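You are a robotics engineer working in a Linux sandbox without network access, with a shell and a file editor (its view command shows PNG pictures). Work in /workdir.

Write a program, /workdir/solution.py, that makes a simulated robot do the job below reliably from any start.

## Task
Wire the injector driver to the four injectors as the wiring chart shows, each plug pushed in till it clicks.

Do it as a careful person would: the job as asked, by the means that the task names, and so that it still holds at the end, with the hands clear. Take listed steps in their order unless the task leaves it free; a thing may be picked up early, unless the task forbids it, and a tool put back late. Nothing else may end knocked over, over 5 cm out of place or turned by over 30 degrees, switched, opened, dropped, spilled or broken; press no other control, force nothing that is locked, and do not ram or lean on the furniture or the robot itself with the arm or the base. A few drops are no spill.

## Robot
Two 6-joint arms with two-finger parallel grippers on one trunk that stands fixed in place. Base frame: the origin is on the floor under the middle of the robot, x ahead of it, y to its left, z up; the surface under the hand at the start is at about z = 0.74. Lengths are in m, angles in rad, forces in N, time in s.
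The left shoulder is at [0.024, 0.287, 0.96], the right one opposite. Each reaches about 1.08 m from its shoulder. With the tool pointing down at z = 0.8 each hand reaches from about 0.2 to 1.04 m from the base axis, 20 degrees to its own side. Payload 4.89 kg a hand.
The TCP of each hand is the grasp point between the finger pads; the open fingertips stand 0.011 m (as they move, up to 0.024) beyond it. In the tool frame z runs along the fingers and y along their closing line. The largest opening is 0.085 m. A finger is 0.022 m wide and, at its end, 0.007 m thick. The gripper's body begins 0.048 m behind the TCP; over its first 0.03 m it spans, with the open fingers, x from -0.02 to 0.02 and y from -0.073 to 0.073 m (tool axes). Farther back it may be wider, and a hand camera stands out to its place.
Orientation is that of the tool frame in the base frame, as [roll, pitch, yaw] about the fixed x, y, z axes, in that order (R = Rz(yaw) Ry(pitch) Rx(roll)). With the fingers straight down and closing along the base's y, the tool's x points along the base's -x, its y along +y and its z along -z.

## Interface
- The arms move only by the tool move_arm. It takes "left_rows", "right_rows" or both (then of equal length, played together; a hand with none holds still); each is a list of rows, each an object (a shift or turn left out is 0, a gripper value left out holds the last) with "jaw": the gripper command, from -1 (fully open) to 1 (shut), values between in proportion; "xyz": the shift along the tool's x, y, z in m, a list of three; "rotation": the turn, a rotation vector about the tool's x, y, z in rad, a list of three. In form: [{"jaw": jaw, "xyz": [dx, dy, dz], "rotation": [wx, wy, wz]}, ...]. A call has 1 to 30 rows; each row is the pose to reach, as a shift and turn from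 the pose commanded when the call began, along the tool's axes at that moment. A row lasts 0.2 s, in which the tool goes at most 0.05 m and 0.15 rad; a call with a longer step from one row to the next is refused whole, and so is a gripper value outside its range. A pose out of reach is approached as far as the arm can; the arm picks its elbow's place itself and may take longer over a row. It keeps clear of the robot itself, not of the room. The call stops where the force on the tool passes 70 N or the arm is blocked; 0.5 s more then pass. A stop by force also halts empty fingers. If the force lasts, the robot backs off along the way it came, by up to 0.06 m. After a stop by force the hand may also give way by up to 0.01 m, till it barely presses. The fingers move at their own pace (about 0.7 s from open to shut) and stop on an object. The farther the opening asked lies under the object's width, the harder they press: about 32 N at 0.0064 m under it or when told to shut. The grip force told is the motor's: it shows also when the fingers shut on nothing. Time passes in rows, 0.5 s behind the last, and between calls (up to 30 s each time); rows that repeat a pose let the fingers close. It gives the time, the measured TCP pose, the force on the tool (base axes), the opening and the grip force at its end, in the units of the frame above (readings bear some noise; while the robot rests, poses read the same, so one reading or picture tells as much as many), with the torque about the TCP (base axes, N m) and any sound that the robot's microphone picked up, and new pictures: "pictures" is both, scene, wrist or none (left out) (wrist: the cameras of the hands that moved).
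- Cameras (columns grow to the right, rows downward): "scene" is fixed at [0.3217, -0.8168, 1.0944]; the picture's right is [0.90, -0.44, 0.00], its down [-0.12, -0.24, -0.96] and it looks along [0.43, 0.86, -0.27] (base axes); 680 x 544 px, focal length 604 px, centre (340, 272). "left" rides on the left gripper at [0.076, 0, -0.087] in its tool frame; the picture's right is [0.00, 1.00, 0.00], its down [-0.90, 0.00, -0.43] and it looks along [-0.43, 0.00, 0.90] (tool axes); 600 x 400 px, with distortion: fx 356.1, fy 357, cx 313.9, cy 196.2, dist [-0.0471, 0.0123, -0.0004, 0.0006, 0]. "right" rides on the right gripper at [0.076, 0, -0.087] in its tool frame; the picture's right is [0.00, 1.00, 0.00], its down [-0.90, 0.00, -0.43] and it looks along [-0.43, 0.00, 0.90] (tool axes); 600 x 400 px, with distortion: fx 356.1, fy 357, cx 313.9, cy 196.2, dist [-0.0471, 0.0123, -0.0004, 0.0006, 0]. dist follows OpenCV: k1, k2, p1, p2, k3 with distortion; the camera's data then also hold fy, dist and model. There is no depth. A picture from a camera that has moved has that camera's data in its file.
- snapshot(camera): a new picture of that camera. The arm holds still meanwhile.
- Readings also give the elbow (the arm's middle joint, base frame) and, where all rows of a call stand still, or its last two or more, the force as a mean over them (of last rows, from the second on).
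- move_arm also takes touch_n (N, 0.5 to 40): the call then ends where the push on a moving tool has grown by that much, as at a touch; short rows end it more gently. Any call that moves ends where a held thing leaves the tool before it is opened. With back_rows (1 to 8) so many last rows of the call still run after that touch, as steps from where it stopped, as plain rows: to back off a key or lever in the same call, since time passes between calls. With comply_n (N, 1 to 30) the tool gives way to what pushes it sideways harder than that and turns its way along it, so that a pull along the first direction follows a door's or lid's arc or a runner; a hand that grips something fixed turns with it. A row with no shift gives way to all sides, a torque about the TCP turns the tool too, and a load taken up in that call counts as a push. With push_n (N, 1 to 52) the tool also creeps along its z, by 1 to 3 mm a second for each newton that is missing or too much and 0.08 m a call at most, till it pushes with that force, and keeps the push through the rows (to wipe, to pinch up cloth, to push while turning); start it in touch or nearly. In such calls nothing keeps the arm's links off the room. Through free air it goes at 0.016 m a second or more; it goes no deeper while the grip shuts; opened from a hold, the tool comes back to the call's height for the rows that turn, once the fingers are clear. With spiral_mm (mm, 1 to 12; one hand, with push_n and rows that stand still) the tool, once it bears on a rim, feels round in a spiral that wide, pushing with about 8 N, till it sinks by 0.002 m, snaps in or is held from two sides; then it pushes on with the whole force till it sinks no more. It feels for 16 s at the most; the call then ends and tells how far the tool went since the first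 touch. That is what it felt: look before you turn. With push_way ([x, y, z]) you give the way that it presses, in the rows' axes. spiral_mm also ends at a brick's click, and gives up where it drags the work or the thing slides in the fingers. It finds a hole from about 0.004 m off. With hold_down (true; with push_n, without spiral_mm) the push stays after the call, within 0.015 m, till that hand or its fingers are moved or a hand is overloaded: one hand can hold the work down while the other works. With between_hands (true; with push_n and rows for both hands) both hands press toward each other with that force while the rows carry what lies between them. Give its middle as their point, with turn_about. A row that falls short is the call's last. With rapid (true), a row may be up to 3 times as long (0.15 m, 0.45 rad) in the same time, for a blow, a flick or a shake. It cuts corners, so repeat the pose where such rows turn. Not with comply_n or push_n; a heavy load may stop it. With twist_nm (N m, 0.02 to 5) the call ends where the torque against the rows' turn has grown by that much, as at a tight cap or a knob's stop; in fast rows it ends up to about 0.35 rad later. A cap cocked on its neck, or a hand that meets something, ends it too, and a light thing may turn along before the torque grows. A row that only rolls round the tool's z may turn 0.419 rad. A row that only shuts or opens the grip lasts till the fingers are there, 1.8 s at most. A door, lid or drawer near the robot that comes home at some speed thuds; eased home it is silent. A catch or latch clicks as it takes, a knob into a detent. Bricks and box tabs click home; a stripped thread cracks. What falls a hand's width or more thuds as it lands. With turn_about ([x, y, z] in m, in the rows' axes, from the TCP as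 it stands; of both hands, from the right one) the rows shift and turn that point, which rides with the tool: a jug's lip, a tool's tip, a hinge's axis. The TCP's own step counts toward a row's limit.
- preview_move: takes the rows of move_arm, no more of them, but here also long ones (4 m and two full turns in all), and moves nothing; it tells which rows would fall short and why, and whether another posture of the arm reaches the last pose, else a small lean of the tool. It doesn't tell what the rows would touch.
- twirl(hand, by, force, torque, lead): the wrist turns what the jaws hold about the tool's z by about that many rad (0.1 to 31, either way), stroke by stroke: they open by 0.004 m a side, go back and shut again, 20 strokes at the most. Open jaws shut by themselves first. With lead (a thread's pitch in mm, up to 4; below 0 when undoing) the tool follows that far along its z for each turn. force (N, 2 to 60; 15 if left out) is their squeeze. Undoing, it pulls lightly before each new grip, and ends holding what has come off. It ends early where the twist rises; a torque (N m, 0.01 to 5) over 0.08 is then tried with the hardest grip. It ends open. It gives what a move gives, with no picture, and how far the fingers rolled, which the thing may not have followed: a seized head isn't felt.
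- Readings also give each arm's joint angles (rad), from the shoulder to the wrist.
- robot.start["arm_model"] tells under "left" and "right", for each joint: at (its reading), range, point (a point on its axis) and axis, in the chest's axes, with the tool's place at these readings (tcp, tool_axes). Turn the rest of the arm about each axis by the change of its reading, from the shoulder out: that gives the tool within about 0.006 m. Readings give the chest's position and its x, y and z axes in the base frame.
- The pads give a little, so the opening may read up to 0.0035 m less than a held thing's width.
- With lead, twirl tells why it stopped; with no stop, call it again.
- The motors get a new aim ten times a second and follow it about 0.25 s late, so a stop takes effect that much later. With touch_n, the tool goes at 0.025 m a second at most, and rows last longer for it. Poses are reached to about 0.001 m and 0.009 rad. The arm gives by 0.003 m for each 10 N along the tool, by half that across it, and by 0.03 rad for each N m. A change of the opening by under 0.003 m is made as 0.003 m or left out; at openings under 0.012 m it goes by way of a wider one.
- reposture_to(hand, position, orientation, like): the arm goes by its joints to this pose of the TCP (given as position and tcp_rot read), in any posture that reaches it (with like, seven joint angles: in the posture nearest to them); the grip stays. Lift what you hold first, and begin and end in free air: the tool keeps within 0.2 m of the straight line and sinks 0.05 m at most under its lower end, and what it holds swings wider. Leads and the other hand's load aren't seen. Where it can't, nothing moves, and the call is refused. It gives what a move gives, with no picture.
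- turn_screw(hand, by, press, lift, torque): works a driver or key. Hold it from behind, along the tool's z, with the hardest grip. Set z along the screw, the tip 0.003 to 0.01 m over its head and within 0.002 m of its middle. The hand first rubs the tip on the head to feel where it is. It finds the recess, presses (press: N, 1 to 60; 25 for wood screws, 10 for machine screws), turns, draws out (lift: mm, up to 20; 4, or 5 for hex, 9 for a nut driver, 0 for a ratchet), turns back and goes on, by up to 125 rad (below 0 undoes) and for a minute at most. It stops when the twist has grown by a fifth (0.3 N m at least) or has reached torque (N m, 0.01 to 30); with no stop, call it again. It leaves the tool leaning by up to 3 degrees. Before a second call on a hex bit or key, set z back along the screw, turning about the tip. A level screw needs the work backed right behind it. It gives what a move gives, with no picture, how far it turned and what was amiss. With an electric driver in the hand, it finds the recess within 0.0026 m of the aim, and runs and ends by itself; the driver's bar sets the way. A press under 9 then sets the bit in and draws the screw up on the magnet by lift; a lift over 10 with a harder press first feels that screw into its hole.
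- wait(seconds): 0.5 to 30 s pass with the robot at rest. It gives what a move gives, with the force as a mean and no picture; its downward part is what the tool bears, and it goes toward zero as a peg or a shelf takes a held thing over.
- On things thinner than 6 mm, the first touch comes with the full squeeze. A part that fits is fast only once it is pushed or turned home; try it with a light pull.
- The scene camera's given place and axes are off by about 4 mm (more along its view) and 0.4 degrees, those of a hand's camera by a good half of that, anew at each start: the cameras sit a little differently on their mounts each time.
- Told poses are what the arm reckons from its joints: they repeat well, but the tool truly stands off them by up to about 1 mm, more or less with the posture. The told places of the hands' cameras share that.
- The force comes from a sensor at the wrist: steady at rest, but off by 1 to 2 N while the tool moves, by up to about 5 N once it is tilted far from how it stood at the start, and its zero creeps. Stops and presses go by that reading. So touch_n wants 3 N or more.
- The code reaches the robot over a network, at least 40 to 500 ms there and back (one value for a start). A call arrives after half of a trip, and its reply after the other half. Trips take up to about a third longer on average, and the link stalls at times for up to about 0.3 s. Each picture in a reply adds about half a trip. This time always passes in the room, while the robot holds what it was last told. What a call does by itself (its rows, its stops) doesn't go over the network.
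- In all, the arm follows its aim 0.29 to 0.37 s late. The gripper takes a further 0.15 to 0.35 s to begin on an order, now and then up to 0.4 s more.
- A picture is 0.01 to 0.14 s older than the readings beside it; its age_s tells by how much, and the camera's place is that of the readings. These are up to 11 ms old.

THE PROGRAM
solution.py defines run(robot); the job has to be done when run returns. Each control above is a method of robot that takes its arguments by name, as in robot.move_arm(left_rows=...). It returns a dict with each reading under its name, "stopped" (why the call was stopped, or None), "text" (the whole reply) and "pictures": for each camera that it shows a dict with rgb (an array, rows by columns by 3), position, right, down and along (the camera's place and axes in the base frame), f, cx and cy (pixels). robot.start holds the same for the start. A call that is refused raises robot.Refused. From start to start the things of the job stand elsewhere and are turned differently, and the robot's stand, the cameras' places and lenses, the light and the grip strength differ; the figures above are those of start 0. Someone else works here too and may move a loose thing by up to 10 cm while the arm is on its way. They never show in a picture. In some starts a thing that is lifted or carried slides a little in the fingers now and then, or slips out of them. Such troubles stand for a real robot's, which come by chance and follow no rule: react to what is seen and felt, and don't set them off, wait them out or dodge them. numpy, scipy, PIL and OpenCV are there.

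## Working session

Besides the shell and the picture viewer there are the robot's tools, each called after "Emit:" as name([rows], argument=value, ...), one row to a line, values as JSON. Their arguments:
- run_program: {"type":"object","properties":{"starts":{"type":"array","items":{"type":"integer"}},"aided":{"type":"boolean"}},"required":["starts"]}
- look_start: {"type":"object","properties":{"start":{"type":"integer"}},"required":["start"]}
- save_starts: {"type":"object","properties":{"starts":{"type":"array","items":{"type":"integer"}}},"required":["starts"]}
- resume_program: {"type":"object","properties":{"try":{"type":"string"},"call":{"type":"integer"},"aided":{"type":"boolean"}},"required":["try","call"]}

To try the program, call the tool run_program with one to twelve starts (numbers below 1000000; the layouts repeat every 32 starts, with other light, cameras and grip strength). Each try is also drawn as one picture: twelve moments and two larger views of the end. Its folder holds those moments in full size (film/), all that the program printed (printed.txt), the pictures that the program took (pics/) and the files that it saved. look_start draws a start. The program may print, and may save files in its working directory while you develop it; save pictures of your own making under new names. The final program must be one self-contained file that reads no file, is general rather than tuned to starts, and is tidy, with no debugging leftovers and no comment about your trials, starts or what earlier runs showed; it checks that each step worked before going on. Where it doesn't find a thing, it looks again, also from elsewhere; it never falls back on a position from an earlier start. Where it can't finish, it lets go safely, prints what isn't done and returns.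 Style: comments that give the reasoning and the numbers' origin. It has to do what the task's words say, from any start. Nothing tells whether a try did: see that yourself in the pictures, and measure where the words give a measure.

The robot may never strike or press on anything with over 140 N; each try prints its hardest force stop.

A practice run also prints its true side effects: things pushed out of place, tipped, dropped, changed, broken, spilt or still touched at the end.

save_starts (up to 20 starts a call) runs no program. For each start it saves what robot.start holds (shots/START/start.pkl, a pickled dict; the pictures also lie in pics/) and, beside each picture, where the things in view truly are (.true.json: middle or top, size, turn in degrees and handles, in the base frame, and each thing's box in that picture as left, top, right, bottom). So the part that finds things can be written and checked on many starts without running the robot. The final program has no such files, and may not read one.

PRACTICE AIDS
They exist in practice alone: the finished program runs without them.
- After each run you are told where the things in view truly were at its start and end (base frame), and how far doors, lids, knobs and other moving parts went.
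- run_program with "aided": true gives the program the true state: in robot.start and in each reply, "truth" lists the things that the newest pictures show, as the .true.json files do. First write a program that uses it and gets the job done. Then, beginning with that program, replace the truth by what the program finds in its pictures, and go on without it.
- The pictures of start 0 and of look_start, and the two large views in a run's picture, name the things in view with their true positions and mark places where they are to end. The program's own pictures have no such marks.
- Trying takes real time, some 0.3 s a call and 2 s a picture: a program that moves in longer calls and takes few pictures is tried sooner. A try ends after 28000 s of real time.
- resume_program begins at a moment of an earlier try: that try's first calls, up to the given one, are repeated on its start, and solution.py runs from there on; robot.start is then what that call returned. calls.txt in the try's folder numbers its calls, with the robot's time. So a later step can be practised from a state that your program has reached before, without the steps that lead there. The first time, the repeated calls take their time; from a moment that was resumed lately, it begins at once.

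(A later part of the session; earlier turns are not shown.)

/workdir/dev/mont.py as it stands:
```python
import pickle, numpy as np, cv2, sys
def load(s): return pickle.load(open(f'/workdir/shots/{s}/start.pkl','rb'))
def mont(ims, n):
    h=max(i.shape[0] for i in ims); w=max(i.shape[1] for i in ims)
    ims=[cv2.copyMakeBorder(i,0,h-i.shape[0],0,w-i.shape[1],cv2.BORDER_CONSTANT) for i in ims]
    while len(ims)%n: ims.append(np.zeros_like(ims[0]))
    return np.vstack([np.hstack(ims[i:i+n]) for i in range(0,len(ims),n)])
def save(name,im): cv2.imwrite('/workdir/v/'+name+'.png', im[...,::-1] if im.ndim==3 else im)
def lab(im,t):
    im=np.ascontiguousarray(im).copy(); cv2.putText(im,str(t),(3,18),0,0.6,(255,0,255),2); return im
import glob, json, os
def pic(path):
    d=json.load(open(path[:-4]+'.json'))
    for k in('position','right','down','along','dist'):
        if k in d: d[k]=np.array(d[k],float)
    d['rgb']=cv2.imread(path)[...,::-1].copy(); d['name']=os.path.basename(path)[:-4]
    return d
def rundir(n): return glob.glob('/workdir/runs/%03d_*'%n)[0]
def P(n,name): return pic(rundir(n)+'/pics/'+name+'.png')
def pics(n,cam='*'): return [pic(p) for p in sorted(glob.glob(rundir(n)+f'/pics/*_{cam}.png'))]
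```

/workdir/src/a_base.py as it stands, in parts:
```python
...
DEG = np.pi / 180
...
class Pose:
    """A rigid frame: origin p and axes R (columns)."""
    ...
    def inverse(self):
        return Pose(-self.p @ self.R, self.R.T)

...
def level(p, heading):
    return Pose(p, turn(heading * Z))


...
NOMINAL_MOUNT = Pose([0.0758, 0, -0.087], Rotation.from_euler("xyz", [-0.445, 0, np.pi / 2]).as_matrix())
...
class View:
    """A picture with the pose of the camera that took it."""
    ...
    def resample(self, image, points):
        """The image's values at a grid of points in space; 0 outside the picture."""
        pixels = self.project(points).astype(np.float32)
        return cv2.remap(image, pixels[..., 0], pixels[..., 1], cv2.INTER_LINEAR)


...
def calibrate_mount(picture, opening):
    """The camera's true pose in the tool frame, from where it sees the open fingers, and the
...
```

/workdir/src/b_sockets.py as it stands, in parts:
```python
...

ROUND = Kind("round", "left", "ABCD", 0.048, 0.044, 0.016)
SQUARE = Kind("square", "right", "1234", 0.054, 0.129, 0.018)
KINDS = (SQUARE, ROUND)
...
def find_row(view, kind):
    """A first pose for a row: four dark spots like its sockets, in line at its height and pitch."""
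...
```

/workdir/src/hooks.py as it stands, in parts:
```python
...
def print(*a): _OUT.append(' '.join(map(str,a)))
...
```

Emit:
run_program(starts=[1,2,3,4,5,6,7,8,9,10,11,12])

```text
start 1: the program ran to its end; ended at 18 s after 14 calls; force stops 0; side effects: none; picture: runs/006_start1/film.png
truly, at the start (base frame, m): red injector lead middle [0.766, 0.043, 0.743]; red round plug middle [0.796, 0.298, 0.748], turned -7.0 degrees; red square plug middle [0.734, -0.212, 0.748], turned 178.0 degrees; yellow injector lead middle [0.608, -0.054, 0.743]; yellow round plug middle [0.604, 0.204, 0.748], turned 1.0 degrees; yellow square plug middle [0.61, -0.311, 0.748], turned -179.0 degrees; green injector lead middle [0.761, -0.043, 0.745]; green round plug middle [0.727, 0.197, 0.748], turned -17.0 degrees; green square plug middle [0.819, -0.284, 0.748], turned 176.0 degrees; blue injector lead middle [0.807, -0.165, 0.743]; blue round plug middle [0.833, 0.092, 0.748], turned -6.0 degrees; blue square plug middle [0.781, -0.42, 0.748], turned 174.0 degrees
truly, at the end (base frame, m): red injector lead middle [0.766, 0.043, 0.743]; red round plug middle [0.796, 0.298, 0.748], turned -7.0 degrees; red square plug middle [0.734, -0.212, 0.748], turned 178.0 degrees; yellow injector lead middle [0.608, -0.054, 0.743]; yellow round plug middle [0.604, 0.204, 0.748], turned 1.0 degrees; yellow square plug middle [0.61, -0.311, 0.748], turned -179.0 degrees; green injector lead middle [0.761, -0.043, 0.745]; green round plug middle [0.727, 0.197, 0.748], turned -17.0 degrees; green square plug middle [0.819, -0.284, 0.748], turned 176.0 degrees; blue injector lead middle [0.807, -0.165, 0.743]; blue round plug middle [0.833, 0.092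, 0.748], turned -6.0 degrees; blue square plug middle [0.781, -0.42, 0.748], turned 174.0 degrees; yellow inlet cap middle [0.783, 0.515, 0.749], turned -90.0 degrees
ROW square [0.8644, -0.2098, 0.869] 0.0002
ROW round [0.8641, 0.0797, 0.7851] 0.0013 | cpu 2

start 2: the program ran to its end; ended at 15 s after 14 calls; force stops 0; side effects: none; picture: runs/006_start2/film.png
truly, at the start (base frame, m): red injector lead middle [0.662, 0.118, 0.743]; red round plug middle [0.647, 0.368, 0.748], turned -14.0 degrees; red square plug middle [0.678, -0.133, 0.748], turned 179.0 degrees; yellow injector lead middle [0.573, 0.128, 0.743]; yellow round plug middle [0.565, 0.385, 0.748], turned 2.0 degrees; yellow square plug middle [0.581, -0.129, 0.748], turned -178.0 degrees; green injector lead middle [0.749, -0.011, 0.743]; green round plug middle [0.765, 0.246, 0.748], turned -3.0 degrees; green square plug middle [0.734, -0.268, 0.748], turned 177.0 degrees; blue injector lead middle [0.668, 0.049, 0.744]; blue round plug middle [0.702, 0.302, 0.748], turned -15.0 degrees; blue square plug middle [0.668, -0.207, 0.748], turned -179.0 degrees
truly, at the end (base frame, m): red injector lead middle [0.662, 0.118, 0.743]; red round plug middle [0.647, 0.368, 0.748], turned -14.0 degrees; red square plug middle [0.678, -0.133, 0.748], turned 179.0 degrees; yellow injector lead middle [0.573, 0.128, 0.743]; yellow round plug middle [0.565, 0.385, 0.748], turned 2.0 degrees; yellow square plug middle [0.581, -0.129, 0.748], turned -178.0 degrees; green injector lead middle [0.749, -0.011, 0.743]; green round plug middle [0.765, 0.246, 0.748], turned -3.0 degrees; green square plug middle [0.734, -0.268, 0.748], turned 177.0 degrees; blue injector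 lead middle [0.668, 0.049, 0.744]; blue round plug middle [0.702, 0.302, 0.748], turned -15.0 degrees; blue square plug middle [0.668, -0.207, 0.748], turned -179.0 degrees; wiring chart middle [1.049, 0.061, 0.873], turned -84.0 degrees; yellow inlet cap middle [0.733, 0.615, 0.749], turned -90.0 degrees
ROW square [0.8146, -0.1105, 0.8678] -0.0001
ROW round [0.8142, 0.18, 0.7854] 0.0004 | cpu 3

start 3: the program ran to its end; ended at 15 s after 14 calls; force stops 0; side effects: none; picture: runs/006_start3/film.png
truly, at the start (base frame, m): red injector lead middle [0.745, -0.144, 0.743]; red round plug middle [0.755, 0.113, 0.748], turned -2.0 degrees; red square plug middle [0.734, -0.401, 0.748], turned 178.0 degrees; yellow injector lead middle [0.659, -0.272, 0.743]; yellow round plug middle [0.648, -0.015, 0.748], turned 3.0 degrees; yellow square plug middle [0.673, -0.529, 0.748], turned -177.0 degrees; green injector lead middle [0.827, -0.125, 0.743]; green round plug middle [0.851, 0.131, 0.748], turned -5.0 degrees; green square plug middle [0.803, -0.381, 0.748], turned 175.0 degrees; blue injector lead middle [0.684, -0.053, 0.743]; blue round plug middle [0.691, 0.205, 0.748], turned -3.0 degrees; blue square plug middle [0.7, -0.308, 0.748], turned -170.0 degrees
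truly, at the end (base frame, m): red injector lead middle [0.745, -0.144, 0.743]; red round plug middle [0.755, 0.113, 0.748], turned -2.0 degrees; red square plug middle [0.734, -0.401, 0.748], turned 178.0 degrees; yellow injector lead middle [0.659, -0.272, 0.743]; yellow round plug middle [0.648, -0.015, 0.748], turned 3.0 degrees; yellow square plug middle [0.673, -0.529, 0.748], turned -177.0 degrees; green injector lead middle [0.827, -0.125, 0.743]; green round plug middle [0.851, 0.131, 0.748], turned -5.0 degrees; green square plug middle [0.803, -0.381, 0.748], turned 175.0 degrees; blue injector lead middle [0.684, -0.053, 0.743]; blue round plug middle [0.691, 0.205, 0.748], turned -3.0 degrees; blue square plug middle [0.7, -0.308, 0.748], turned -170.0 degrees; wiring chart middle [1.101, -0.245, 0.873], turned -101.0 degrees; yellow inlet cap middle [0.783, 0.415, 0.749], turned -90.0 degrees
ROW square [0.8637, -0.3098, 0.8676] 0.0024
ROW round [0.8635, -0.0198, 0.7846] -0.0015 | cpu 2

start 4: the program ran to its end; ended at 16 s after 14 calls; force stops 0; side effects: none; picture: runs/006_start4/film.png
truly, at the start (base frame, m): red injector lead middle [0.799, -0.079, 0.743]; red round plug middle [0.793, 0.179, 0.748], turned 2.0 degrees; red square plug middle [0.805, -0.335, 0.748], turned -179.0 degrees; yellow injector lead middle [0.677, -0.248, 0.743]; yellow round plug middle [0.623, 0.004, 0.748], turned 12.0 degrees; yellow square plug middle [0.729, -0.499, 0.748], turned -169.0 degrees; green injector lead middle [0.762, -0.156, 0.743]; green round plug middle [0.702, 0.089, 0.748], turned 29.0 degrees; green square plug middle [0.761, -0.411, 0.748], turned 177.0 degrees; blue injector lead middle [0.692, -0.202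, 0.744]; blue round plug middle [0.691, 0.054, 0.748], turned 6.0 degrees; blue square plug middle [0.664, -0.456, 0.748], turned 177.0 degrees
truly, at the end (base frame, m): red injector lead middle [0.799, -0.079, 0.743]; red round plug middle [0.793, 0.179, 0.748], turned 2.0 degrees; red square plug middle [0.805, -0.335, 0.748], turned -179.0 degrees; yellow injector lead middle [0.677, -0.248, 0.743]; yellow round plug middle [0.623, 0.004, 0.748], turned 12.0 degrees; yellow square plug middle [0.729, -0.499, 0.748], turned -169.0 degrees; green injector lead middle [0.762, -0.156, 0.743]; green round plug middle [0.702, 0.089, 0.748], turned 29.0 degrees; green square plug middle [0.761, -0.411, 0.748], turned 177.0 degrees; blue injector lead middle [0.692, -0.202, 0.744]; blue round plug middle [0.691, 0.054, 0.748], turned 6.0 degrees; blue square plug middle [0.664, -0.456, 0.748], turned 177.0 degrees; wiring chart middle [1.073, -0.233, 0.873], turned -101.0 degrees; yellow inlet cap middle [0.783, 0.415, 0.749], turned -90.0 degrees
ROW square [0.8641, -0.3102, 0.8683] 0.0033
ROW round [0.864, -0.0202, 0.7851] 0.0001 | cpu 2

start 5: the program ran to its end; ended at 14 s after 14 calls; force stops 0; side effects: none; picture: runs/006_start5/film.png
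truly, at the start (base frame, m): red injector lead middle [0.826, -0.266, 0.743]; red round plug middle [0.827, -0.012, 0.748], turned -9.0 degrees; red square plug middle [0.823, -0.52, 0.748], turned 176.0 degrees; yellow injector lead middle [0.692, -0.25, 0.744]; yellow round plug middle [0.645, 0.003, 0.748], turned 15.0 degrees; yellow square plug middle [0.722, -0.505, 0.748], turned -174.0 degrees; green injector lead middle [0.84, -0.104, 0.744]; green round plug middle [0.852, 0.153, 0.748], turned -4.0 degrees; green square plug middle [0.815, -0.358, 0.748], turned 175.0 degrees; blue injector lead middle [0.667, -0.164, 0.743]; blue round plug middle [0.663, 0.093, 0.748], turned 1.0 degrees; blue square plug middle [0.671, -0.421, 0.748], turned -179.0 degrees
truly, at the end (base frame, m): red injector lead middle [0.826, -0.266, 0.743]; red round plug middle [0.827, -0.012, 0.748], turned -9.0 degrees; red square plug middle [0.823, -0.52, 0.748], turned 176.0 degrees; yellow injector lead middle [0.692, -0.25, 0.744]; yellow round plug middle [0.645, 0.003, 0.748], turned 15.0 degrees; yellow square plug middle [0.722, -0.505, 0.748], turned -174.0 degrees; green injector lead middle [0.84, -0.104, 0.744]; green round plug middle [0.852, 0.153, 0.748], turned -4.0 degrees; green square plug middle [0.815, -0.358, 0.748], turned 175.0 degrees; blue injector lead middle [0.667, -0.164, 0.743]; blue round plug middle [0.663, 0.093, 0.748], turned 1.0 degrees; blue square plug middle [0.671, -0.421, 0.748], turned -179.0 degrees; wiring chart middle [1.124, -0.2, 0.873], turned -84.0 degrees; yellow inlet cap middle [0.783, 0.415, 0.749], turned -90.0 degrees
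ROW square [0.8644, -0.3102, 0.869] 0.0004
ROW round [0.8642, -0.0203, 0.7857] 0.001 | cpu 3

start 6: the program ran to its end; ended at 15 s after 14 calls; force stops 0; side effects: none; picture: runs/006_start6/film.png
truly, at the start (base frame, m): red injector lead middle [0.65, -0.089, 0.743]; red round plug middle [0.612, 0.166, 0.748], turned 8.0 degrees; red square plug middle [0.688, -0.343, 0.748], turned -172.0 degrees; yellow injector lead middle [0.669, 0.057, 0.743]; yellow round plug middle [0.626, 0.31, 0.748], turned 12.0 degrees; yellow square plug middle [0.719, -0.194, 0.748], turned -165.0 degrees; green injector lead middle [0.722, -0.076, 0.744]; green round plug middle [0.667, 0.172, 0.748], turned 9.0 degrees; green square plug middle [0.764, -0.324, 0.748], turned -178.0 degrees; blue injector lead middle [0.575, 0.027, 0.743]; blue round plug middle [0.537, 0.282, 0.748], turned 8.0 degrees; blue square plug middle [0.613, -0.227, 0.748], turned -172.0 degrees; yellow inlet cap middle [0.683, 0.565, 0.749], turned -90.0 degrees; brass restrictor middle [0.758, 0.589, 0.757], turned -90.0 degrees; copper seal ring middle [0.802, 0.589, 0.764], turned -90.0 degrees; red outlet cap middle [0.683, 0.62, 0.752], turned -90.0 degrees
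truly, at the end (base frame, m): red injector lead middle [0.65, -0.089, 0.743]; red round plug middle [0.612, 0.166, 0.748], turned 8.0 degrees; red square plug middle [0.688, -0.343, 0.748], turned -172.0 degrees; yellow injector lead middle [0.669, 0.057, 0.743]; yellow round plug middle [0.626, 0.31, 0.748], turned 12.0 degrees; yellow square plug middle [0.719, -0.194, 0.748], turned -165.0 degrees; green injector lead middle [0.722, -0.076, 0.744]; green round plug middle [0.667, 0.172, 0.748], turned 9.0 degrees; green square plug middle [0.764, -0.324, 0.748], turned -178.0 degrees; blue injector lead middle [0.575, 0.027, 0.743]; blue round plug middle [0.537, 0.282, 0.748], turned 8.0 degrees; blue square plug middle [0.613, -0.227, 0.748], turned -172.0 degrees; wiring chart middle [0.978, -0.05, 0.873], turned -99.0 degrees; yellow inlet cap middle [0.683, 0.565, 0.749], turned -90.0 degrees
ROW square [0.7647, -0.1602, 0.8687] -0.0051
ROW round [0.7645, 0.1298, 0.7859] -0.0 | cpu 4

start 7: the program ran to its end; ended at 15 s after 14 calls; force stops 0; side effects: none; picture: runs/006_start7/film.png
truly, at the start (base frame, m): red injector lead middle [0.759, 0.063, 0.743]; red round plug middle [0.774, 0.32, 0.748], turned -4.0 degrees; red square plug middle [0.734, -0.191, 0.748], turned 173.0 degrees; yellow injector lead middle [0.682, -0.051, 0.743]; yellow round plug middle [0.639, 0.202, 0.748], turned 7.0 degrees; yellow square plug middle [0.728, -0.303, 0.748], turned -172.0 degrees; green injector lead middle [0.696, 0.016, 0.746]; green round plug middle [0.65, 0.262, 0.748], turned 0.0 degrees; green square plug middle [0.79, -0.22, 0.748], turned -163.0 degrees; blue injector lead middle [0.693, 0.043, 0.744]; blue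 round plug middle [0.725, 0.297, 0.748], turned -2.0 degrees; blue square plug middle [0.67, -0.211, 0.748], turned -175.0 degrees; yellow inlet cap middle [0.783, 0.565, 0.749], turned -90.0 degrees; red outlet cap middle [0.725, 0.62, 0.752], turned -90.0 degrees; red outlet cap middle [0.783, 0.62, 0.752], turned -90.0 degrees; brass restrictor middle [0.858, 0.589, 0.757], turned -90.0 degrees
truly, at the end (base frame, m): red injector lead middle [0.759, 0.063, 0.743]; red round plug middle [0.774, 0.32, 0.748], turned -4.0 degrees; red square plug middle [0.734, -0.191, 0.748], turned 173.0 degrees; yellow injector lead middle [0.682, -0.051, 0.743]; yellow round plug middle [0.639, 0.202, 0.748], turned 7.0 degrees; yellow square plug middle [0.728, -0.303, 0.748], turned -172.0 degrees; green injector lead middle [0.696, 0.016, 0.746]; green round plug middle [0.65, 0.262, 0.748], turned 0.0 degrees; green square plug middle [0.79, -0.22, 0.748], turned -163.0 degrees; blue injector lead middle [0.693, 0.043, 0.744]; blue round plug middle [0.725, 0.297, 0.748], turned -2.0 degrees; blue square plug middle [0.67, -0.211, 0.748], turned -175.0 degrees; wiring chart middle [1.102, -0.053, 0.873], turned -102.0 degrees; yellow inlet cap middle [0.783, 0.565, 0.749], turned -90.0 degrees
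ROW square [0.8655, -0.1605, 0.8687] -0.0036
ROW round [0.865, 0.1304, 0.785] 0.0008 | cpu 2

start 8: the program ran to its end; ended at 18 s after 14 calls; force stops 0; side effects: none; picture: runs/006_start8/film.png
truly, at the start (base frame, m): red injector lead middle [0.783, 0.008, 0.744]; red round plug middle [0.733, 0.26, 0.748], turned 11.0 degrees; red square plug middle [0.828, -0.243, 0.748], turned -175.0 degrees; yellow injector lead middle [0.644, -0.116, 0.743]; yellow round plug middle [0.645, 0.141, 0.748], turned 0.0 degrees; yellow square plug middle [0.643, -0.373, 0.748], turned 180.0 degrees; green injector lead middle [0.802, -0.055, 0.743]; green round plug middle [0.8, 0.202, 0.748], turned 3.0 degrees; green square plug middle [0.789, -0.312, 0.748], turned 175.0 degrees; blue injector lead middle [0.77, -0.202, 0.743]; blue round plug middle [0.709, 0.048, 0.748], turned 14.0 degrees; blue square plug middle [0.83, -0.452, 0.748], turned -167.0 degrees
truly, at the end (base frame, m): red injector lead middle [0.783, 0.008, 0.744]; red round plug middle [0.733, 0.26, 0.748], turned 11.0 degrees; red square plug middle [0.828, -0.243, 0.748], turned -175.0 degrees; yellow injector lead middle [0.644, -0.116, 0.743]; yellow round plug middle [0.645, 0.141, 0.748], turned 0.0 degrees; yellow square plug middle [0.643, -0.373, 0.748], turned 180.0 degrees; green injector lead middle [0.802, -0.055, 0.743]; green round plug middle [0.8, 0.202, 0.748], turned 3.0 degrees; green square plug middle [0.789, -0.312, 0.748], turned 175.0 degrees; blue injector lead middle [0.77, -0.202, 0.743]; blue round plug middle [0.709, 0.048, 0.748], turned 14.0 degrees; blue square plug middle [0.83, -0.452, 0.748], turned -167.0 degrees
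ROW square [0.8642, -0.2108, 0.8691] 0.0002
ROW round [0.8645, 0.0798, 0.7853] 0.0004 | cpu 2

start 9: the program ran to its end; ended at 21 s after 14 calls; force stops 0; side effects: none; picture: runs/006_start9/film.png
truly, at the start (base frame, m): red injector lead middle [0.682, -0.013, 0.743]; red round plug middle [0.618, 0.237, 0.748], turned 14.0 degrees; red square plug middle [0.757, -0.259, 0.748], turned -160.0 degrees; yellow injector lead middle [0.626, -0.156, 0.743]; yellow round plug middle [0.609, 0.101, 0.748], turned 4.0 degrees; yellow square plug middle [0.642, -0.413, 0.748], turned -176.0 degrees; green injector lead middle [0.755, -0.047, 0.743]; green round plug middle [0.698, 0.204, 0.748], turned 13.0 degrees; green square plug middle [0.81, -0.298, 0.748], turned -167.0 degrees; blue injector lead middle [0.743, -0.147, 0.744]; blue round plug middle [0.765, 0.11, 0.748], turned -5.0 degrees; blue square plug middle [0.729, -0.403, 0.748], turned -180.0 degrees
truly, at the end (base frame, m): red injector lead middle [0.682, -0.013, 0.743]; red round plug middle [0.618, 0.237, 0.748], turned 14.0 degrees; red square plug middle [0.757, -0.259, 0.748], turned -160.0 degrees; yellow injector lead middle [0.626, -0.156, 0.743]; yellow round plug middle [0.609, 0.101, 0.748], turned 4.0 degrees; yellow square plug middle [0.642, -0.413, 0.748], turned -176.0 degrees; green injector lead middle [0.755, -0.047, 0.743]; green round plug middle [0.698, 0.204, 0.748], turned 13.0 degrees; green square plug middle [0.81, -0.298, 0.748], turned -167.0 degrees; blue injector lead middle [0.743, -0.147, 0.744]; blue round plug middle [0.765, 0.11, 0.748], turned -5.0 degrees; blue square plug middle [0.729, -0.403, 0.748], turned -180.0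 degrees; wiring chart middle [1.112, -0.01, 0.873], turned -108.0 degrees
ROW square [0.8647, -0.26, 0.8683] 0.0021
ROW round [0.8649, 0.031, 0.7855] -0.0002 | cpu 3

start 10: the program ran to its end; ended at 20 s after 14 calls; force stops 0; side effects: none; picture: runs/006_start10/film.png
truly, at the start (base frame, m): red injector lead middle [0.82, -0.146, 0.743]; red round plug middle [0.839, 0.111, 0.748], turned -4.0 degrees; red square plug middle [0.802, -0.403, 0.748], turned 176.0 degrees; yellow injector lead middle [0.65, -0.083, 0.743]; yellow round plug middle [0.658, 0.174, 0.748], turned -2.0 degrees; yellow square plug middle [0.641, -0.34, 0.748], turned 178.0 degrees; green injector lead middle [0.764, -0.039, 0.743]; green round plug middle [0.754, 0.219, 0.748], turned 2.0 degrees; green square plug middle [0.775, -0.295, 0.748], turned -178.0 degrees; blue injector lead middle [0.701, -0.12, 0.743]; blue round plug middle [0.712, 0.137, 0.748], turned -2.0 degrees; blue square plug middle [0.692, -0.377, 0.748], turned 178.0 degrees
truly, at the end (base frame, m): red injector lead middle [0.82, -0.146, 0.743]; red round plug middle [0.839, 0.111, 0.748], turned -4.0 degrees; red square plug middle [0.802, -0.403, 0.748], turned 176.0 degrees; yellow injector lead middle [0.65, -0.083, 0.743]; yellow round plug middle [0.658, 0.174, 0.748], turned -2.0 degrees; yellow square plug middle [0.641, -0.34, 0.748], turned 178.0 degrees; green injector lead middle [0.764, -0.039, 0.743]; green round plug middle [0.754, 0.219, 0.748], turned 2.0 degrees; green square plug middle [0.775, -0.295, 0.748], turned -178.0 degrees; blue injector lead middle [0.701, -0.12, 0.743]; blue round plug middle [0.712, 0.137, 0.748], turned -2.0 degrees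; blue square plug middle [0.692, -0.377, 0.748], turned 178.0 degrees; wiring chart middle [1.108, -0.058, 0.873], turned -89.0 degrees; yellow inlet cap middle [0.783, 0.515, 0.749], turned -90.0 degrees
ROW square [0.8644, -0.2103, 0.8684] -0.0001
ROW round [0.8647, 0.0794, 0.7852] -0.0016 | cpu 3

start 11: the program ran to its end; ended at 16 s after 14 calls; force stops 0; side effects: none; picture: runs/006_start11/film.png
truly, at the start (base frame, m): red injector lead middle [0.734, 0.09, 0.744]; red round plug middle [0.784, 0.342, 0.748], turned -7.0 degrees; red square plug middle [0.679, -0.161, 0.748], turned 170.0 degrees; yellow injector lead middle [0.611, 0.049, 0.743]; yellow round plug middle [0.626, 0.306, 0.748], turned -3.0 degrees; yellow square plug middle [0.596, -0.207, 0.748], turned 177.0 degrees; green injector lead middle [0.728, -0.015, 0.745]; green round plug middle [0.752, 0.24, 0.749], turned -5.0 degrees; green square plug middle [0.704, -0.27, 0.748], turned 171.0 degrees; blue injector lead middle [0.678, 0.01, 0.743]; blue round plug middle [0.696, 0.267, 0.748], turned -4.0 degrees; blue square plug middle [0.66, -0.246, 0.748], turned 176.0 degrees
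truly, at the end (base frame, m): red injector lead middle [0.734, 0.09, 0.744]; red round plug middle [0.784, 0.342, 0.748], turned -7.0 degrees; red square plug middle [0.679, -0.161, 0.748], turned 170.0 degrees; yellow injector lead middle [0.611, 0.049, 0.743]; yellow round plug middle [0.626, 0.306, 0.748], turned -3.0 degrees; yellow square plug middle [0.596, -0.207, 0.748], turned 177.0 degrees; green injector lead middle [0.728, -0.015, 0.745]; green round plug middle [0.752, 0.24, 0.749], turned -5.0 degrees; green square plug middle [0.704, -0.27, 0.748], turned 171.0 degrees; blue injector lead middle [0.678, 0.01, 0.743]; blue round plug middle [0.696, 0.267, 0.748], turned -4.0 degrees; blue square plug middle [0.66, -0.246, 0.748], turned 176.0 degrees
ROW square [0.8143, -0.1601, 0.8689] -0.0035
ROW round [0.8148, 0.1297, 0.7855] -0.0005 | cpu 3

start 12: the program ran to its end; ended at 17 s after 14 calls; force stops 0; side effects: none; picture: runs/006_start12/film.png
truly, at the start (base frame, m): red injector lead middle [0.768, 0.048, 0.743]; red round plug middle [0.76, 0.298, 0.748], turned -7.0 degrees; red square plug middle [0.708, -0.178, 0.748], turned 138.0 degrees; yellow injector lead middle [0.724, -0.111, 0.743]; yellow round plug middle [0.816, 0.075, 0.748], turned -68.0 degrees; yellow square plug middle [0.729, -0.353, 0.748], turned 169.0 degrees; green injector lead middle [0.805, 0.005, 0.743]; green round plug middle [0.822, 0.262, 0.748], turned -4.0 degrees; green square plug middle [0.787, -0.251, 0.748], turned 176.0 degrees; blue injector lead middle [0.635, 0.074, 0.743]; blue round plug middle [0.654, 0.33, 0.748], turned -4.0 degrees; blue square plug middle [0.617, -0.183, 0.748], turned 176.0 degrees
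truly, at the end (base frame, m): red injector lead middle [0.768, 0.048, 0.743]; red round plug middle [0.76, 0.298, 0.748], turned -7.0 degrees; red square plug middle [0.708, -0.178, 0.748], turned 138.0 degrees; yellow injector lead middle [0.724, -0.111, 0.743]; yellow round plug middle [0.816, 0.075, 0.748], turned -68.0 degrees; yellow square plug middle [0.729, -0.353, 0.748], turned 169.0 degrees; green injector lead middle [0.805, 0.005, 0.743]; green round plug middle [0.822, 0.262, 0.748], turned -4.0 degrees; green square plug middle [0.787, -0.251, 0.748], turned 176.0 degrees; blue injector lead middle [0.635, 0.074, 0.743]; blue round plug middle [0.654, 0.33, 0.748], turned -4.0 degrees; blue square plug middle [0.617, -0.183, 0.748], turned 176.0 degrees; wiring chart middle [1.098, -0.051, 0.873], turned -85.0 degrees; yellow inlet cap middle [0.783, 0.565, 0.749], turned -90.0 degrees
ROW square [0.8642, -0.1603, 0.8682] -0.0021
ROW round [0.8643, 0.1297, 0.7851] -0.0003 | cpu 3
```

```bash
cd /workdir; ls runs; cat runs/*_start1/log.txt; grep ROW runs/*/log.txt
```

```text
003_start0
004_start0
005_start0
006_start1
006_start10
006_start11
006_start12
006_start2
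006_start3
006_start4
006_start5
006_start6
006_start7
006_start8
006_start9
  #1 t2  | l [610.2 100.4 1016.5] e[-0.2 0.4 0.1] a2 F[-0.8 0.3 -0.6] w85.3 | r [612.4 -219.5 1052.4] e[0.4 0.5 0.2] a3 F[-1.0 -1.8 1.1] w85.3
  #2 [view 0 right _run_code]
  right 0.7428571428571429 (array([ 0.86613951, -0.20947694,  0.869     ]), np.float64(0.00012440936204551235))
  #3 [view 1 left _run_code]
  left 0.7857142857142857 (array([0.86751846, 0.08004019, 0.784     ]), np.float64(0.0018641614470537777))
  #4 t7  | r [831.4 -209.4 974.8] e[-0.5 0.1 0.2] a4 F[-0.2 -0.6 0.8] w85.3 | l [833.0 81.2 889.0] e[-0.3 1.2 -0.6] a3 F[-0.5 0.1 -0.6] w85.3
  #5 [view 2 right _run_code]
  #6 [view 3 left _run_code]
  #7 t10  | r [810.7 -209.6 935.2] e[0.0 -0.1 0.1] a5 F[-0.7 -1.9 1.9] w85.3 | l [811.9 80.3 850.4] e[-0.2 0.4 0.3] a6 F[-1.0 0.1 -0.1] w85.3
  #8 [view 4 right _run_code]
  #9 [view 5 left _run_code]
ROW square [0.8644, -0.2098, 0.869] 0.0002
ROW round [0.8641, 0.0797, 0.7851] 0.0013
  #10 t14  | l [723.0 235.0 1001.5] e[-0.4 0.2 0.3] a3 F[0.6 -0.4 -0.1] w85.3 | r [899.7 -115.0 1032.3] e[0.2 -0.0 0.2] a1 F[-1.1 -1.9 1.9] w85.3
  #11 [view 6 right _run_code]
  #12 t17  | l [726.8 155.3 1003.9] e[-0.1 0.5 0.6] a3 F[-0.1 0.3 0.1] w85.3 | r [727.2 -205.6 1004.1] e[-0.2 -0.4 0.8] a4 F[0.2 0.2 -0.3] w85.3
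  #13 [view 7 left _run_code]
  #14 [view 8 right _run_code]
runs/006_start1/log.txt:ROW square [0.8644, -0.2098, 0.869] 0.0002
runs/006_start1/log.txt:ROW round [0.8641, 0.0797, 0.7851] 0.0013
runs/006_start10/log.txt:ROW square [0.8644, -0.2103, 0.8684] -0.0001
runs/006_start10/log.txt:ROW round [0.8647, 0.0794, 0.7852] -0.0016
runs/006_start11/log.txt:ROW square [0.8143, -0.1601, 0.8689] -0.0035
runs/006_start11/log.txt:ROW round [0.8148, 0.1297, 0.7855] -0.0005
runs/006_start12/log.txt:ROW square [0.8642, -0.1603, 0.8682] -0.0021
runs/006_start12/log.txt:ROW round [0.8643, 0.1297, 0.7851] -0.0003
runs/006_start2/log.txt:ROW square [0.8146, -0.1105, 0.8678] -0.0001
runs/006_start2/log.txt:ROW round [0.8142, 0.18, 0.7854] 0.0004
runs/006_start3/log.txt:ROW square [0.8637, -0.3098, 0.8676] 0.0024
runs/006_start3/log.txt:ROW round [0.8635, -0.0198, 0.7846] -0.0015
runs/006_start4/log.txt:ROW square [0.8641, -0.3102, 0.8683] 0.0033
runs/006_start4/log.txt:ROW round [0.864, -0.0202, 0.7851] 0.0001
runs/006_start5/log.txt:ROW square [0.8644, -0.3102, 0.869] 0.0004
runs/006_start5/log.txt:ROW round [0.8642, -0.0203, 0.7857] 0.001
runs/006_start6/log.txt:ROW square [0.7647, -0.1602, 0.8687] -0.0051
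runs/006_start6/log.txt:ROW round [0.7645, 0.1298, 0.7859] -0.0
runs/006_start7/log.txt:ROW square [0.8655, -0.1605, 0.8687] -0.0036
runs/006_start7/log.txt:ROW round [0.865, 0.1304, 0.785] 0.0008
runs/006_start8/log.txt:ROW square [0.8642, -0.2108, 0.8691] 0.0002
runs/006_start8/log.txt:ROW round [0.8645, 0.0798, 0.7853] 0.0004
runs/006_start9/log.txt:ROW square [0.8647, -0.26, 0.8683] 0.0021
runs/006_start9/log.txt:ROW round [0.8649, 0.031, 0.7855] -0.0002
```

```bash
cd /workdir/dev; sed -i 's/0.048, 0.044, 0.016/0.048, 0.045, 0.016/; s/0.054, 0.129, 0.018/0.054, 0.1285, 0.018/' ../src/b_sockets.py
cat > lib.py <<'E'
from mont import *
import time
np.set_printoptions(suppress=True,linewidth=160)
for _f in sorted(glob.glob('/workdir/src/[a-r]_*.py')): exec(compile(open(_f).read(),_f,'exec'))
def views(run):
    out=[]
    for d in pickle.load(open(glob.glob(f'/workdir/runs/{run}')[0]+'/views.pkl','rb')):
        p=dict(d['pic']); p['rgb']=cv2.imdecode(np.frombuffer(p['rgb'],np.uint8),1)
        v=View(p,Pose(*d['tool'])*Pose(*d['mount']),d['white']); v.d=d; v.tool=Pose(*d['tool']); v.n=d['n']; v.tag=d['tag']; v.hand=d['hand']; v.raw=p['rgb']; out.append(v)
    return out
def truth(s):
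    T={}
    for c in ['scene','left','right']:
        for t in json.load(open(f'/workdir/shots/{s%32}/pics/000_{c}.true.json'))['things']: T[t['name']]=t
    return T
E
cat > t2.py <<'E'
from lib import *
ims=[]
S=np.full((800,800,3),255,np.uint8)
for s in range(1,13):
    V=views(f'006_start{s}')
    if s in(3,7,12): ims+=[lab(V[i].raw,s) for i in(6,8,7)]
    for v in V[7:9]:
        b=np.median(v.rgb[150:240,150:450].reshape(-1,3),0); 
        v0=V[0 if v.hand=='right' else 1]
        print(s,v.hand,b,(b/b[1]).round(2),(lambda b:(b,(b/b[1]).round(2)))(np.median(v0.rgb[0:60,200:400].reshape(-1,3),0)))
        q=(v.rgb/b*b[1]).reshape(-1,3); q=q[q.max(1)>50]; c=q/q.sum(1)[:,None]
        S[(799-c[:,2]*799).astype(int),(c[:,0]*799).astype(int)]=np.clip(q*b/b[1],0,255)
for i in range(0,800,80): S[i,::4]=0;S[::4,i]=0
save('a',cv2.resize(mont(ims,3),None,fx=.8,fy=.8,interpolation=cv2.INTER_AREA)); save('b',S)
E
python3 t2.py
```

```text
1 left [160. 180. 196.] [0.89 1.   1.09] (array([167., 194., 213.], dtype=float32), array([0.86, 1.  , 1.1 ], dtype=float32))
1 right [135. 150. 159.] [0.9  1.   1.06] (array([139., 156., 168.], dtype=float32), array([0.89, 1.  , 1.08], dtype=float32))
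2 left [159. 178. 181.] [0.89 1.   1.02] (array([156. , 175. , 177.5], dtype=float32), array([0.89, 1.  , 1.01], dtype=float32))
2 right [152. 170. 168.] [0.89 1.   0.99] (array([169., 193., 192.], dtype=float32), array([0.88, 1.  , 0.99], dtype=float32))
3 left [137. 168. 190.] [0.82 1.   1.13] (array([144., 180., 205.], dtype=float32), array([0.8 , 1.  , 1.14], dtype=float32))
3 right [155. 179. 195.] [0.87 1.   1.09] (array([151., 177., 195.], dtype=float32), array([0.85, 1.  , 1.1 ], dtype=float32))
4 left [185. 214. 240.] [0.86 1.   1.12] (array([179., 213., 240.], dtype=float32), array([0.84, 1.  , 1.13], dtype=float32))
4 right [142. 173. 204.] [0.82 1.   1.18] (array([144., 178., 212.], dtype=float32), array([0.81, 1.  , 1.19], dtype=float32))
5 left [194. 214. 218.] [0.91 1.   1.02] (array([172., 191., 196.], dtype=float32), array([0.9 , 1.  , 1.03], dtype=float32))
5 right [142. 160. 167.] [0.89 1.   1.04] (array([175., 198., 207.], dtype=float32), array([0.88, 1.  , 1.05], dtype=float32))
6 left [145. 164. 174.] [0.88 1.   1.06] (array([142., 164., 175.], dtype=float32), array([0.87, 1.  , 1.07], dtype=float32))
6 right [145. 165. 177.] [0.88 1.   1.07] (array([127., 147., 150.], dtype=float32), array([0.86, 1.  , 1.02], dtype=float32))
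7 left [173. 185. 195.] [0.94 1.   1.05] (array([167., 185., 198.], dtype=float32), array([0.9 , 1.  , 1.07], dtype=float32))
7 right [153. 169. 177.] [0.91 1.   1.05] (array([151., 168., 172.], dtype=float32), array([0.9 , 1.  , 1.02], dtype=float32))
8 left [177. 201. 212.] [0.88 1.   1.05] (array([165., 191., 203.], dtype=float32), array([0.86, 1.  , 1.06], dtype=float32))
8 right [162. 176. 184.] [0.92 1.   1.05] (array([164., 181., 191.], dtype=float32), array([0.91, 1.  , 1.06], dtype=float32))
9 left [169. 202. 226.] [0.84 1.   1.12] (array([177., 213., 241.], dtype=float32), array([0.83, 1.  , 1.13], dtype=float32))
9 right [190. 218. 242.] [0.87 1.   1.11] (array([166., 191., 215.], dtype=float32), array([0.87, 1.  , 1.13], dtype=float32))
10 left [159. 198. 231.] [0.8  1.   1.17] (array([163., 205., 241.], dtype=float32), array([0.8 , 1.  , 1.18], dtype=float32))
10 right [148. 174. 195.] [0.85 1.   1.12] (array([169., 204., 231.], dtype=float32), array([0.83, 1.  , 1.13], dtype=float32))
11 left [142. 171. 198.] [0.83 1.   1.16] (array([142., 173., 204.], dtype=float32), array([0.82, 1.  , 1.18], dtype=float32))
11 right [123. 149. 172.] [0.83 1.   1.15] (array([124., 152., 176.], dtype=float32), array([0.82, 1.  , 1.16], dtype=float32))
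12 left [161. 172. 174.] [0.94 1.   1.01] (array([161., 177., 180.], dtype=float32), array([0.91, 1.  , 1.02], dtype=float32))
12 right [165. 184. 188.] [0.9  1.   1.02] (array([152., 171., 175.], dtype=float32), array([0.89, 1.  , 1.02], dtype=float32))
```

View /workdir/v/a.png

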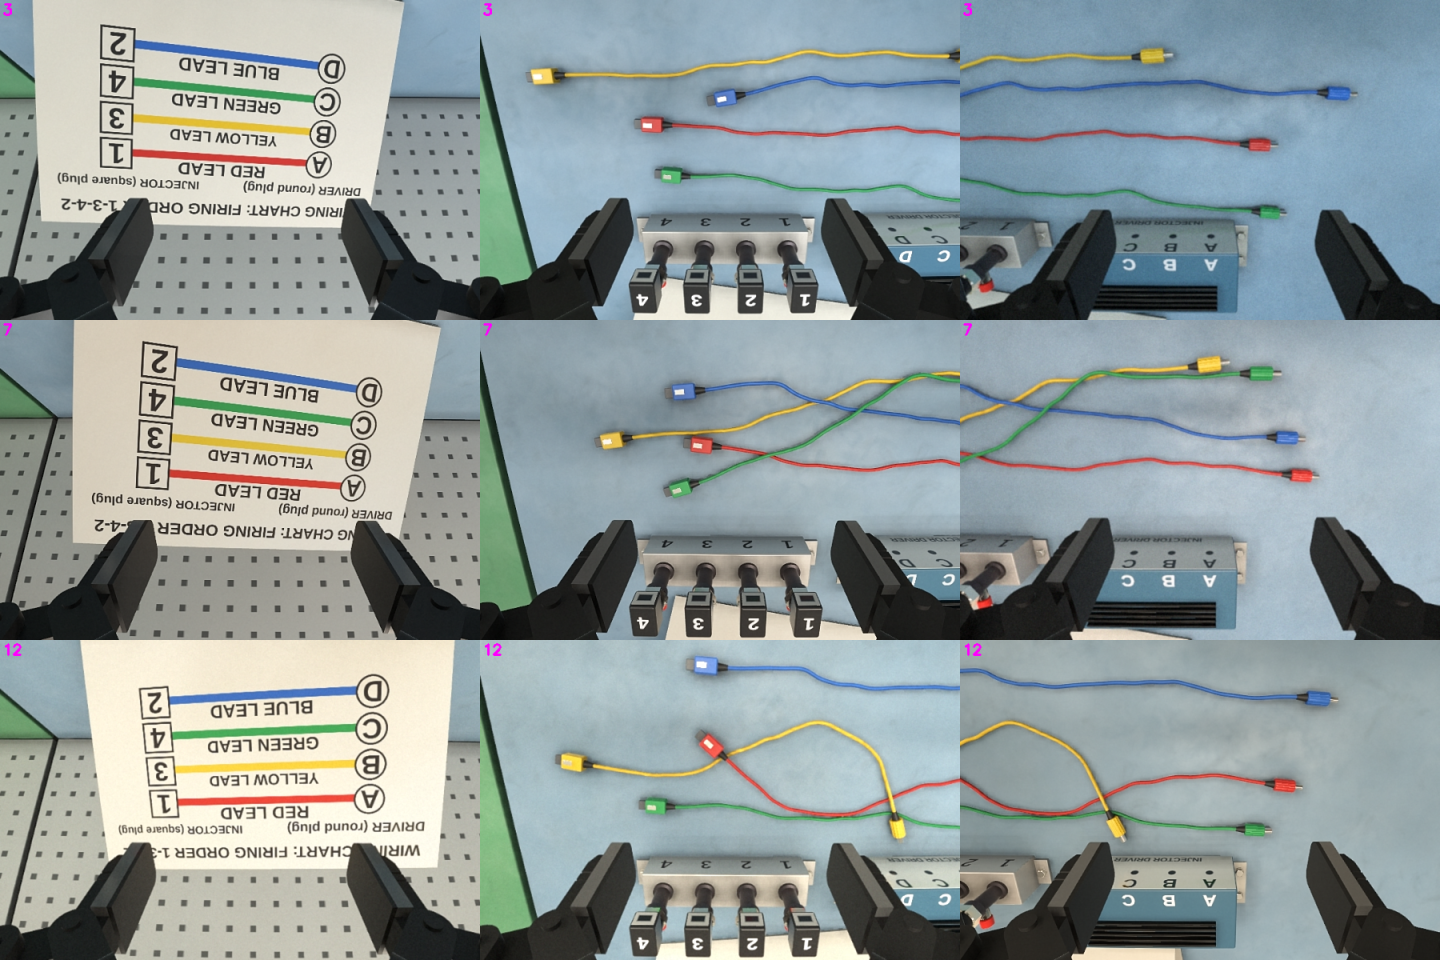

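View /workdir/v/b.png

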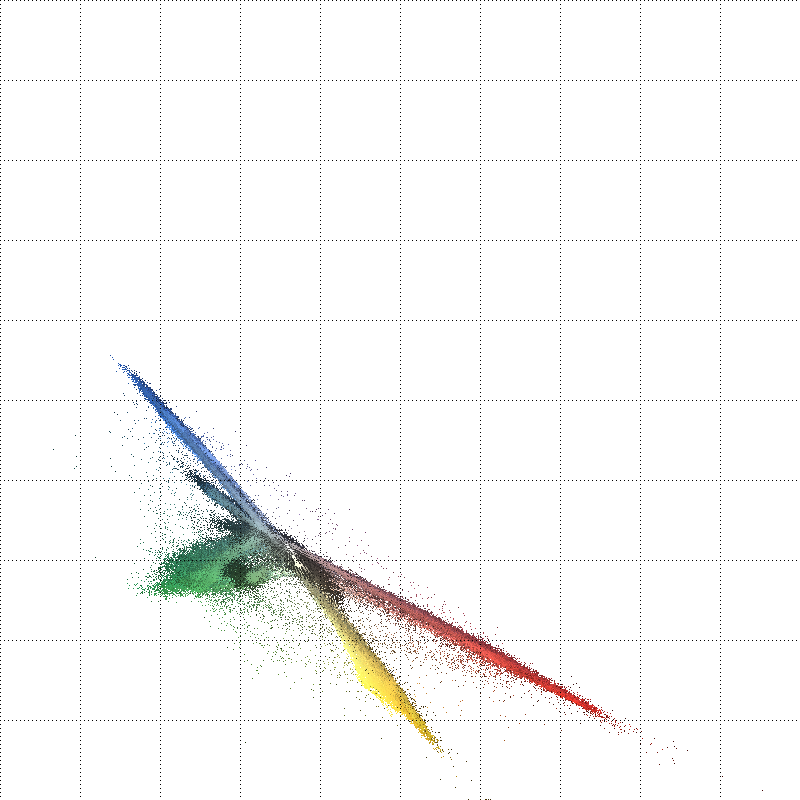

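```bash
cd /workdir/dev; cat > t3.py <<'E'
from lib import *
ims=[];F={}
col={'red':(220,0,0),'yellow':(220,180,0),'green':(0,150,0),'blue':(0,60,255)}
for s in range(32):
    d=load(s);T=truth(s); o=None
    if 'yellow inlet cap' in T: c=T['yellow inlet cap']['centre']; o=np.array([c[0]+.0815,c[1]-.725])
    else:
        for k in(ROUND,SQUARE):
            p=d['pictures'][k.hand]; v=View(p,Pose(p['position'],np.column_stack([p['right'],p['down'],p['along']]))); r=find_row(v,k)
            if r: o=r.p[:2]-[0,.29*(k is ROUND)]; break
    if o is None:
        p=d['pictures']['scene']; o={8:[.8645,-.21],9:[.8645,-.26]}.get(s)
    if o is None: print('none',s); continue
    F[s]=o; im=np.full((190,500,3),255,np.uint8)
    f=lambda p:(int(350-(p[1]-o[1])*500),int(25-(p[0]-o[0])*500))
    cv2.rectangle(im,f(o+np.array([0,.105])),f(o+np.array([.04,-.105])),(99,99,99),1);cv2.rectangle(im,f(o+np.array([0,.394])),f(o+np.array([.04,.186])),(99,99,99),1)
    for c,a,b in(('red',0,0),('yellow',1,2),('green',2,3),('blue',3,1)):
        cv2.circle(im,f(o+np.array([.01,.29+.048*(1.5-a)])),4,col[c],-1);cv2.circle(im,f(o+np.array([.01,.054*(1.5-b)])),4,col[c],-1)
        q=[f(T[c+n]['centre']) for n in(' round plug',' injector lead',' square plug')]
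        cv2.polylines(im,[np.array(q)],False,col[c],1); [cv2.circle(im,u,4,col[c],-1) for u in q[::2]]
    im[-1]=0;im[:,-1]=0;ims.append(lab(im,s))
save('a',mont(ims,4)); pickle.dump(F,open('F.pkl','wb'))
ims=[]
for h,c,hd,ns in(('left',[.603,.17,.748],88,('014','015')),('right',[.586,-.344,.748],-92,('013','015')),('left',[.784,.251,.748],90,('007',)),('right',[.787,-.264,.748],-90,('009',))):
    m=calibrate_mount(P(3,'012_'+h),.0852)[0]
    for n in ns:
        p=P(3,n+'_'+h); v=View(p,Pose(p['position'],np.column_stack([p['right'],p['down'],p['along']]))*NOMINAL_MOUNT.inverse()*m)
        for z in(0,.008):
            g=np.arange(-350,350)[None,:,None]*1e-4*X+np.arange(-120,120)[:,None,None]*1e-4*Y+z*Z
            im=v.resample(p['rgb'],level(c,hd*DEG)(g)); im[:8,::50]=255,0,0; im[20::50,:8]=255,0,0;im[:20,350]=255,0,0; ims.append(lab(im,f'{n} {z}'))
save('b',mont(ims,2))
E
python3 t3.py
```

```text
none 1
none 3
none 4
none 5
none 14
none 22
```

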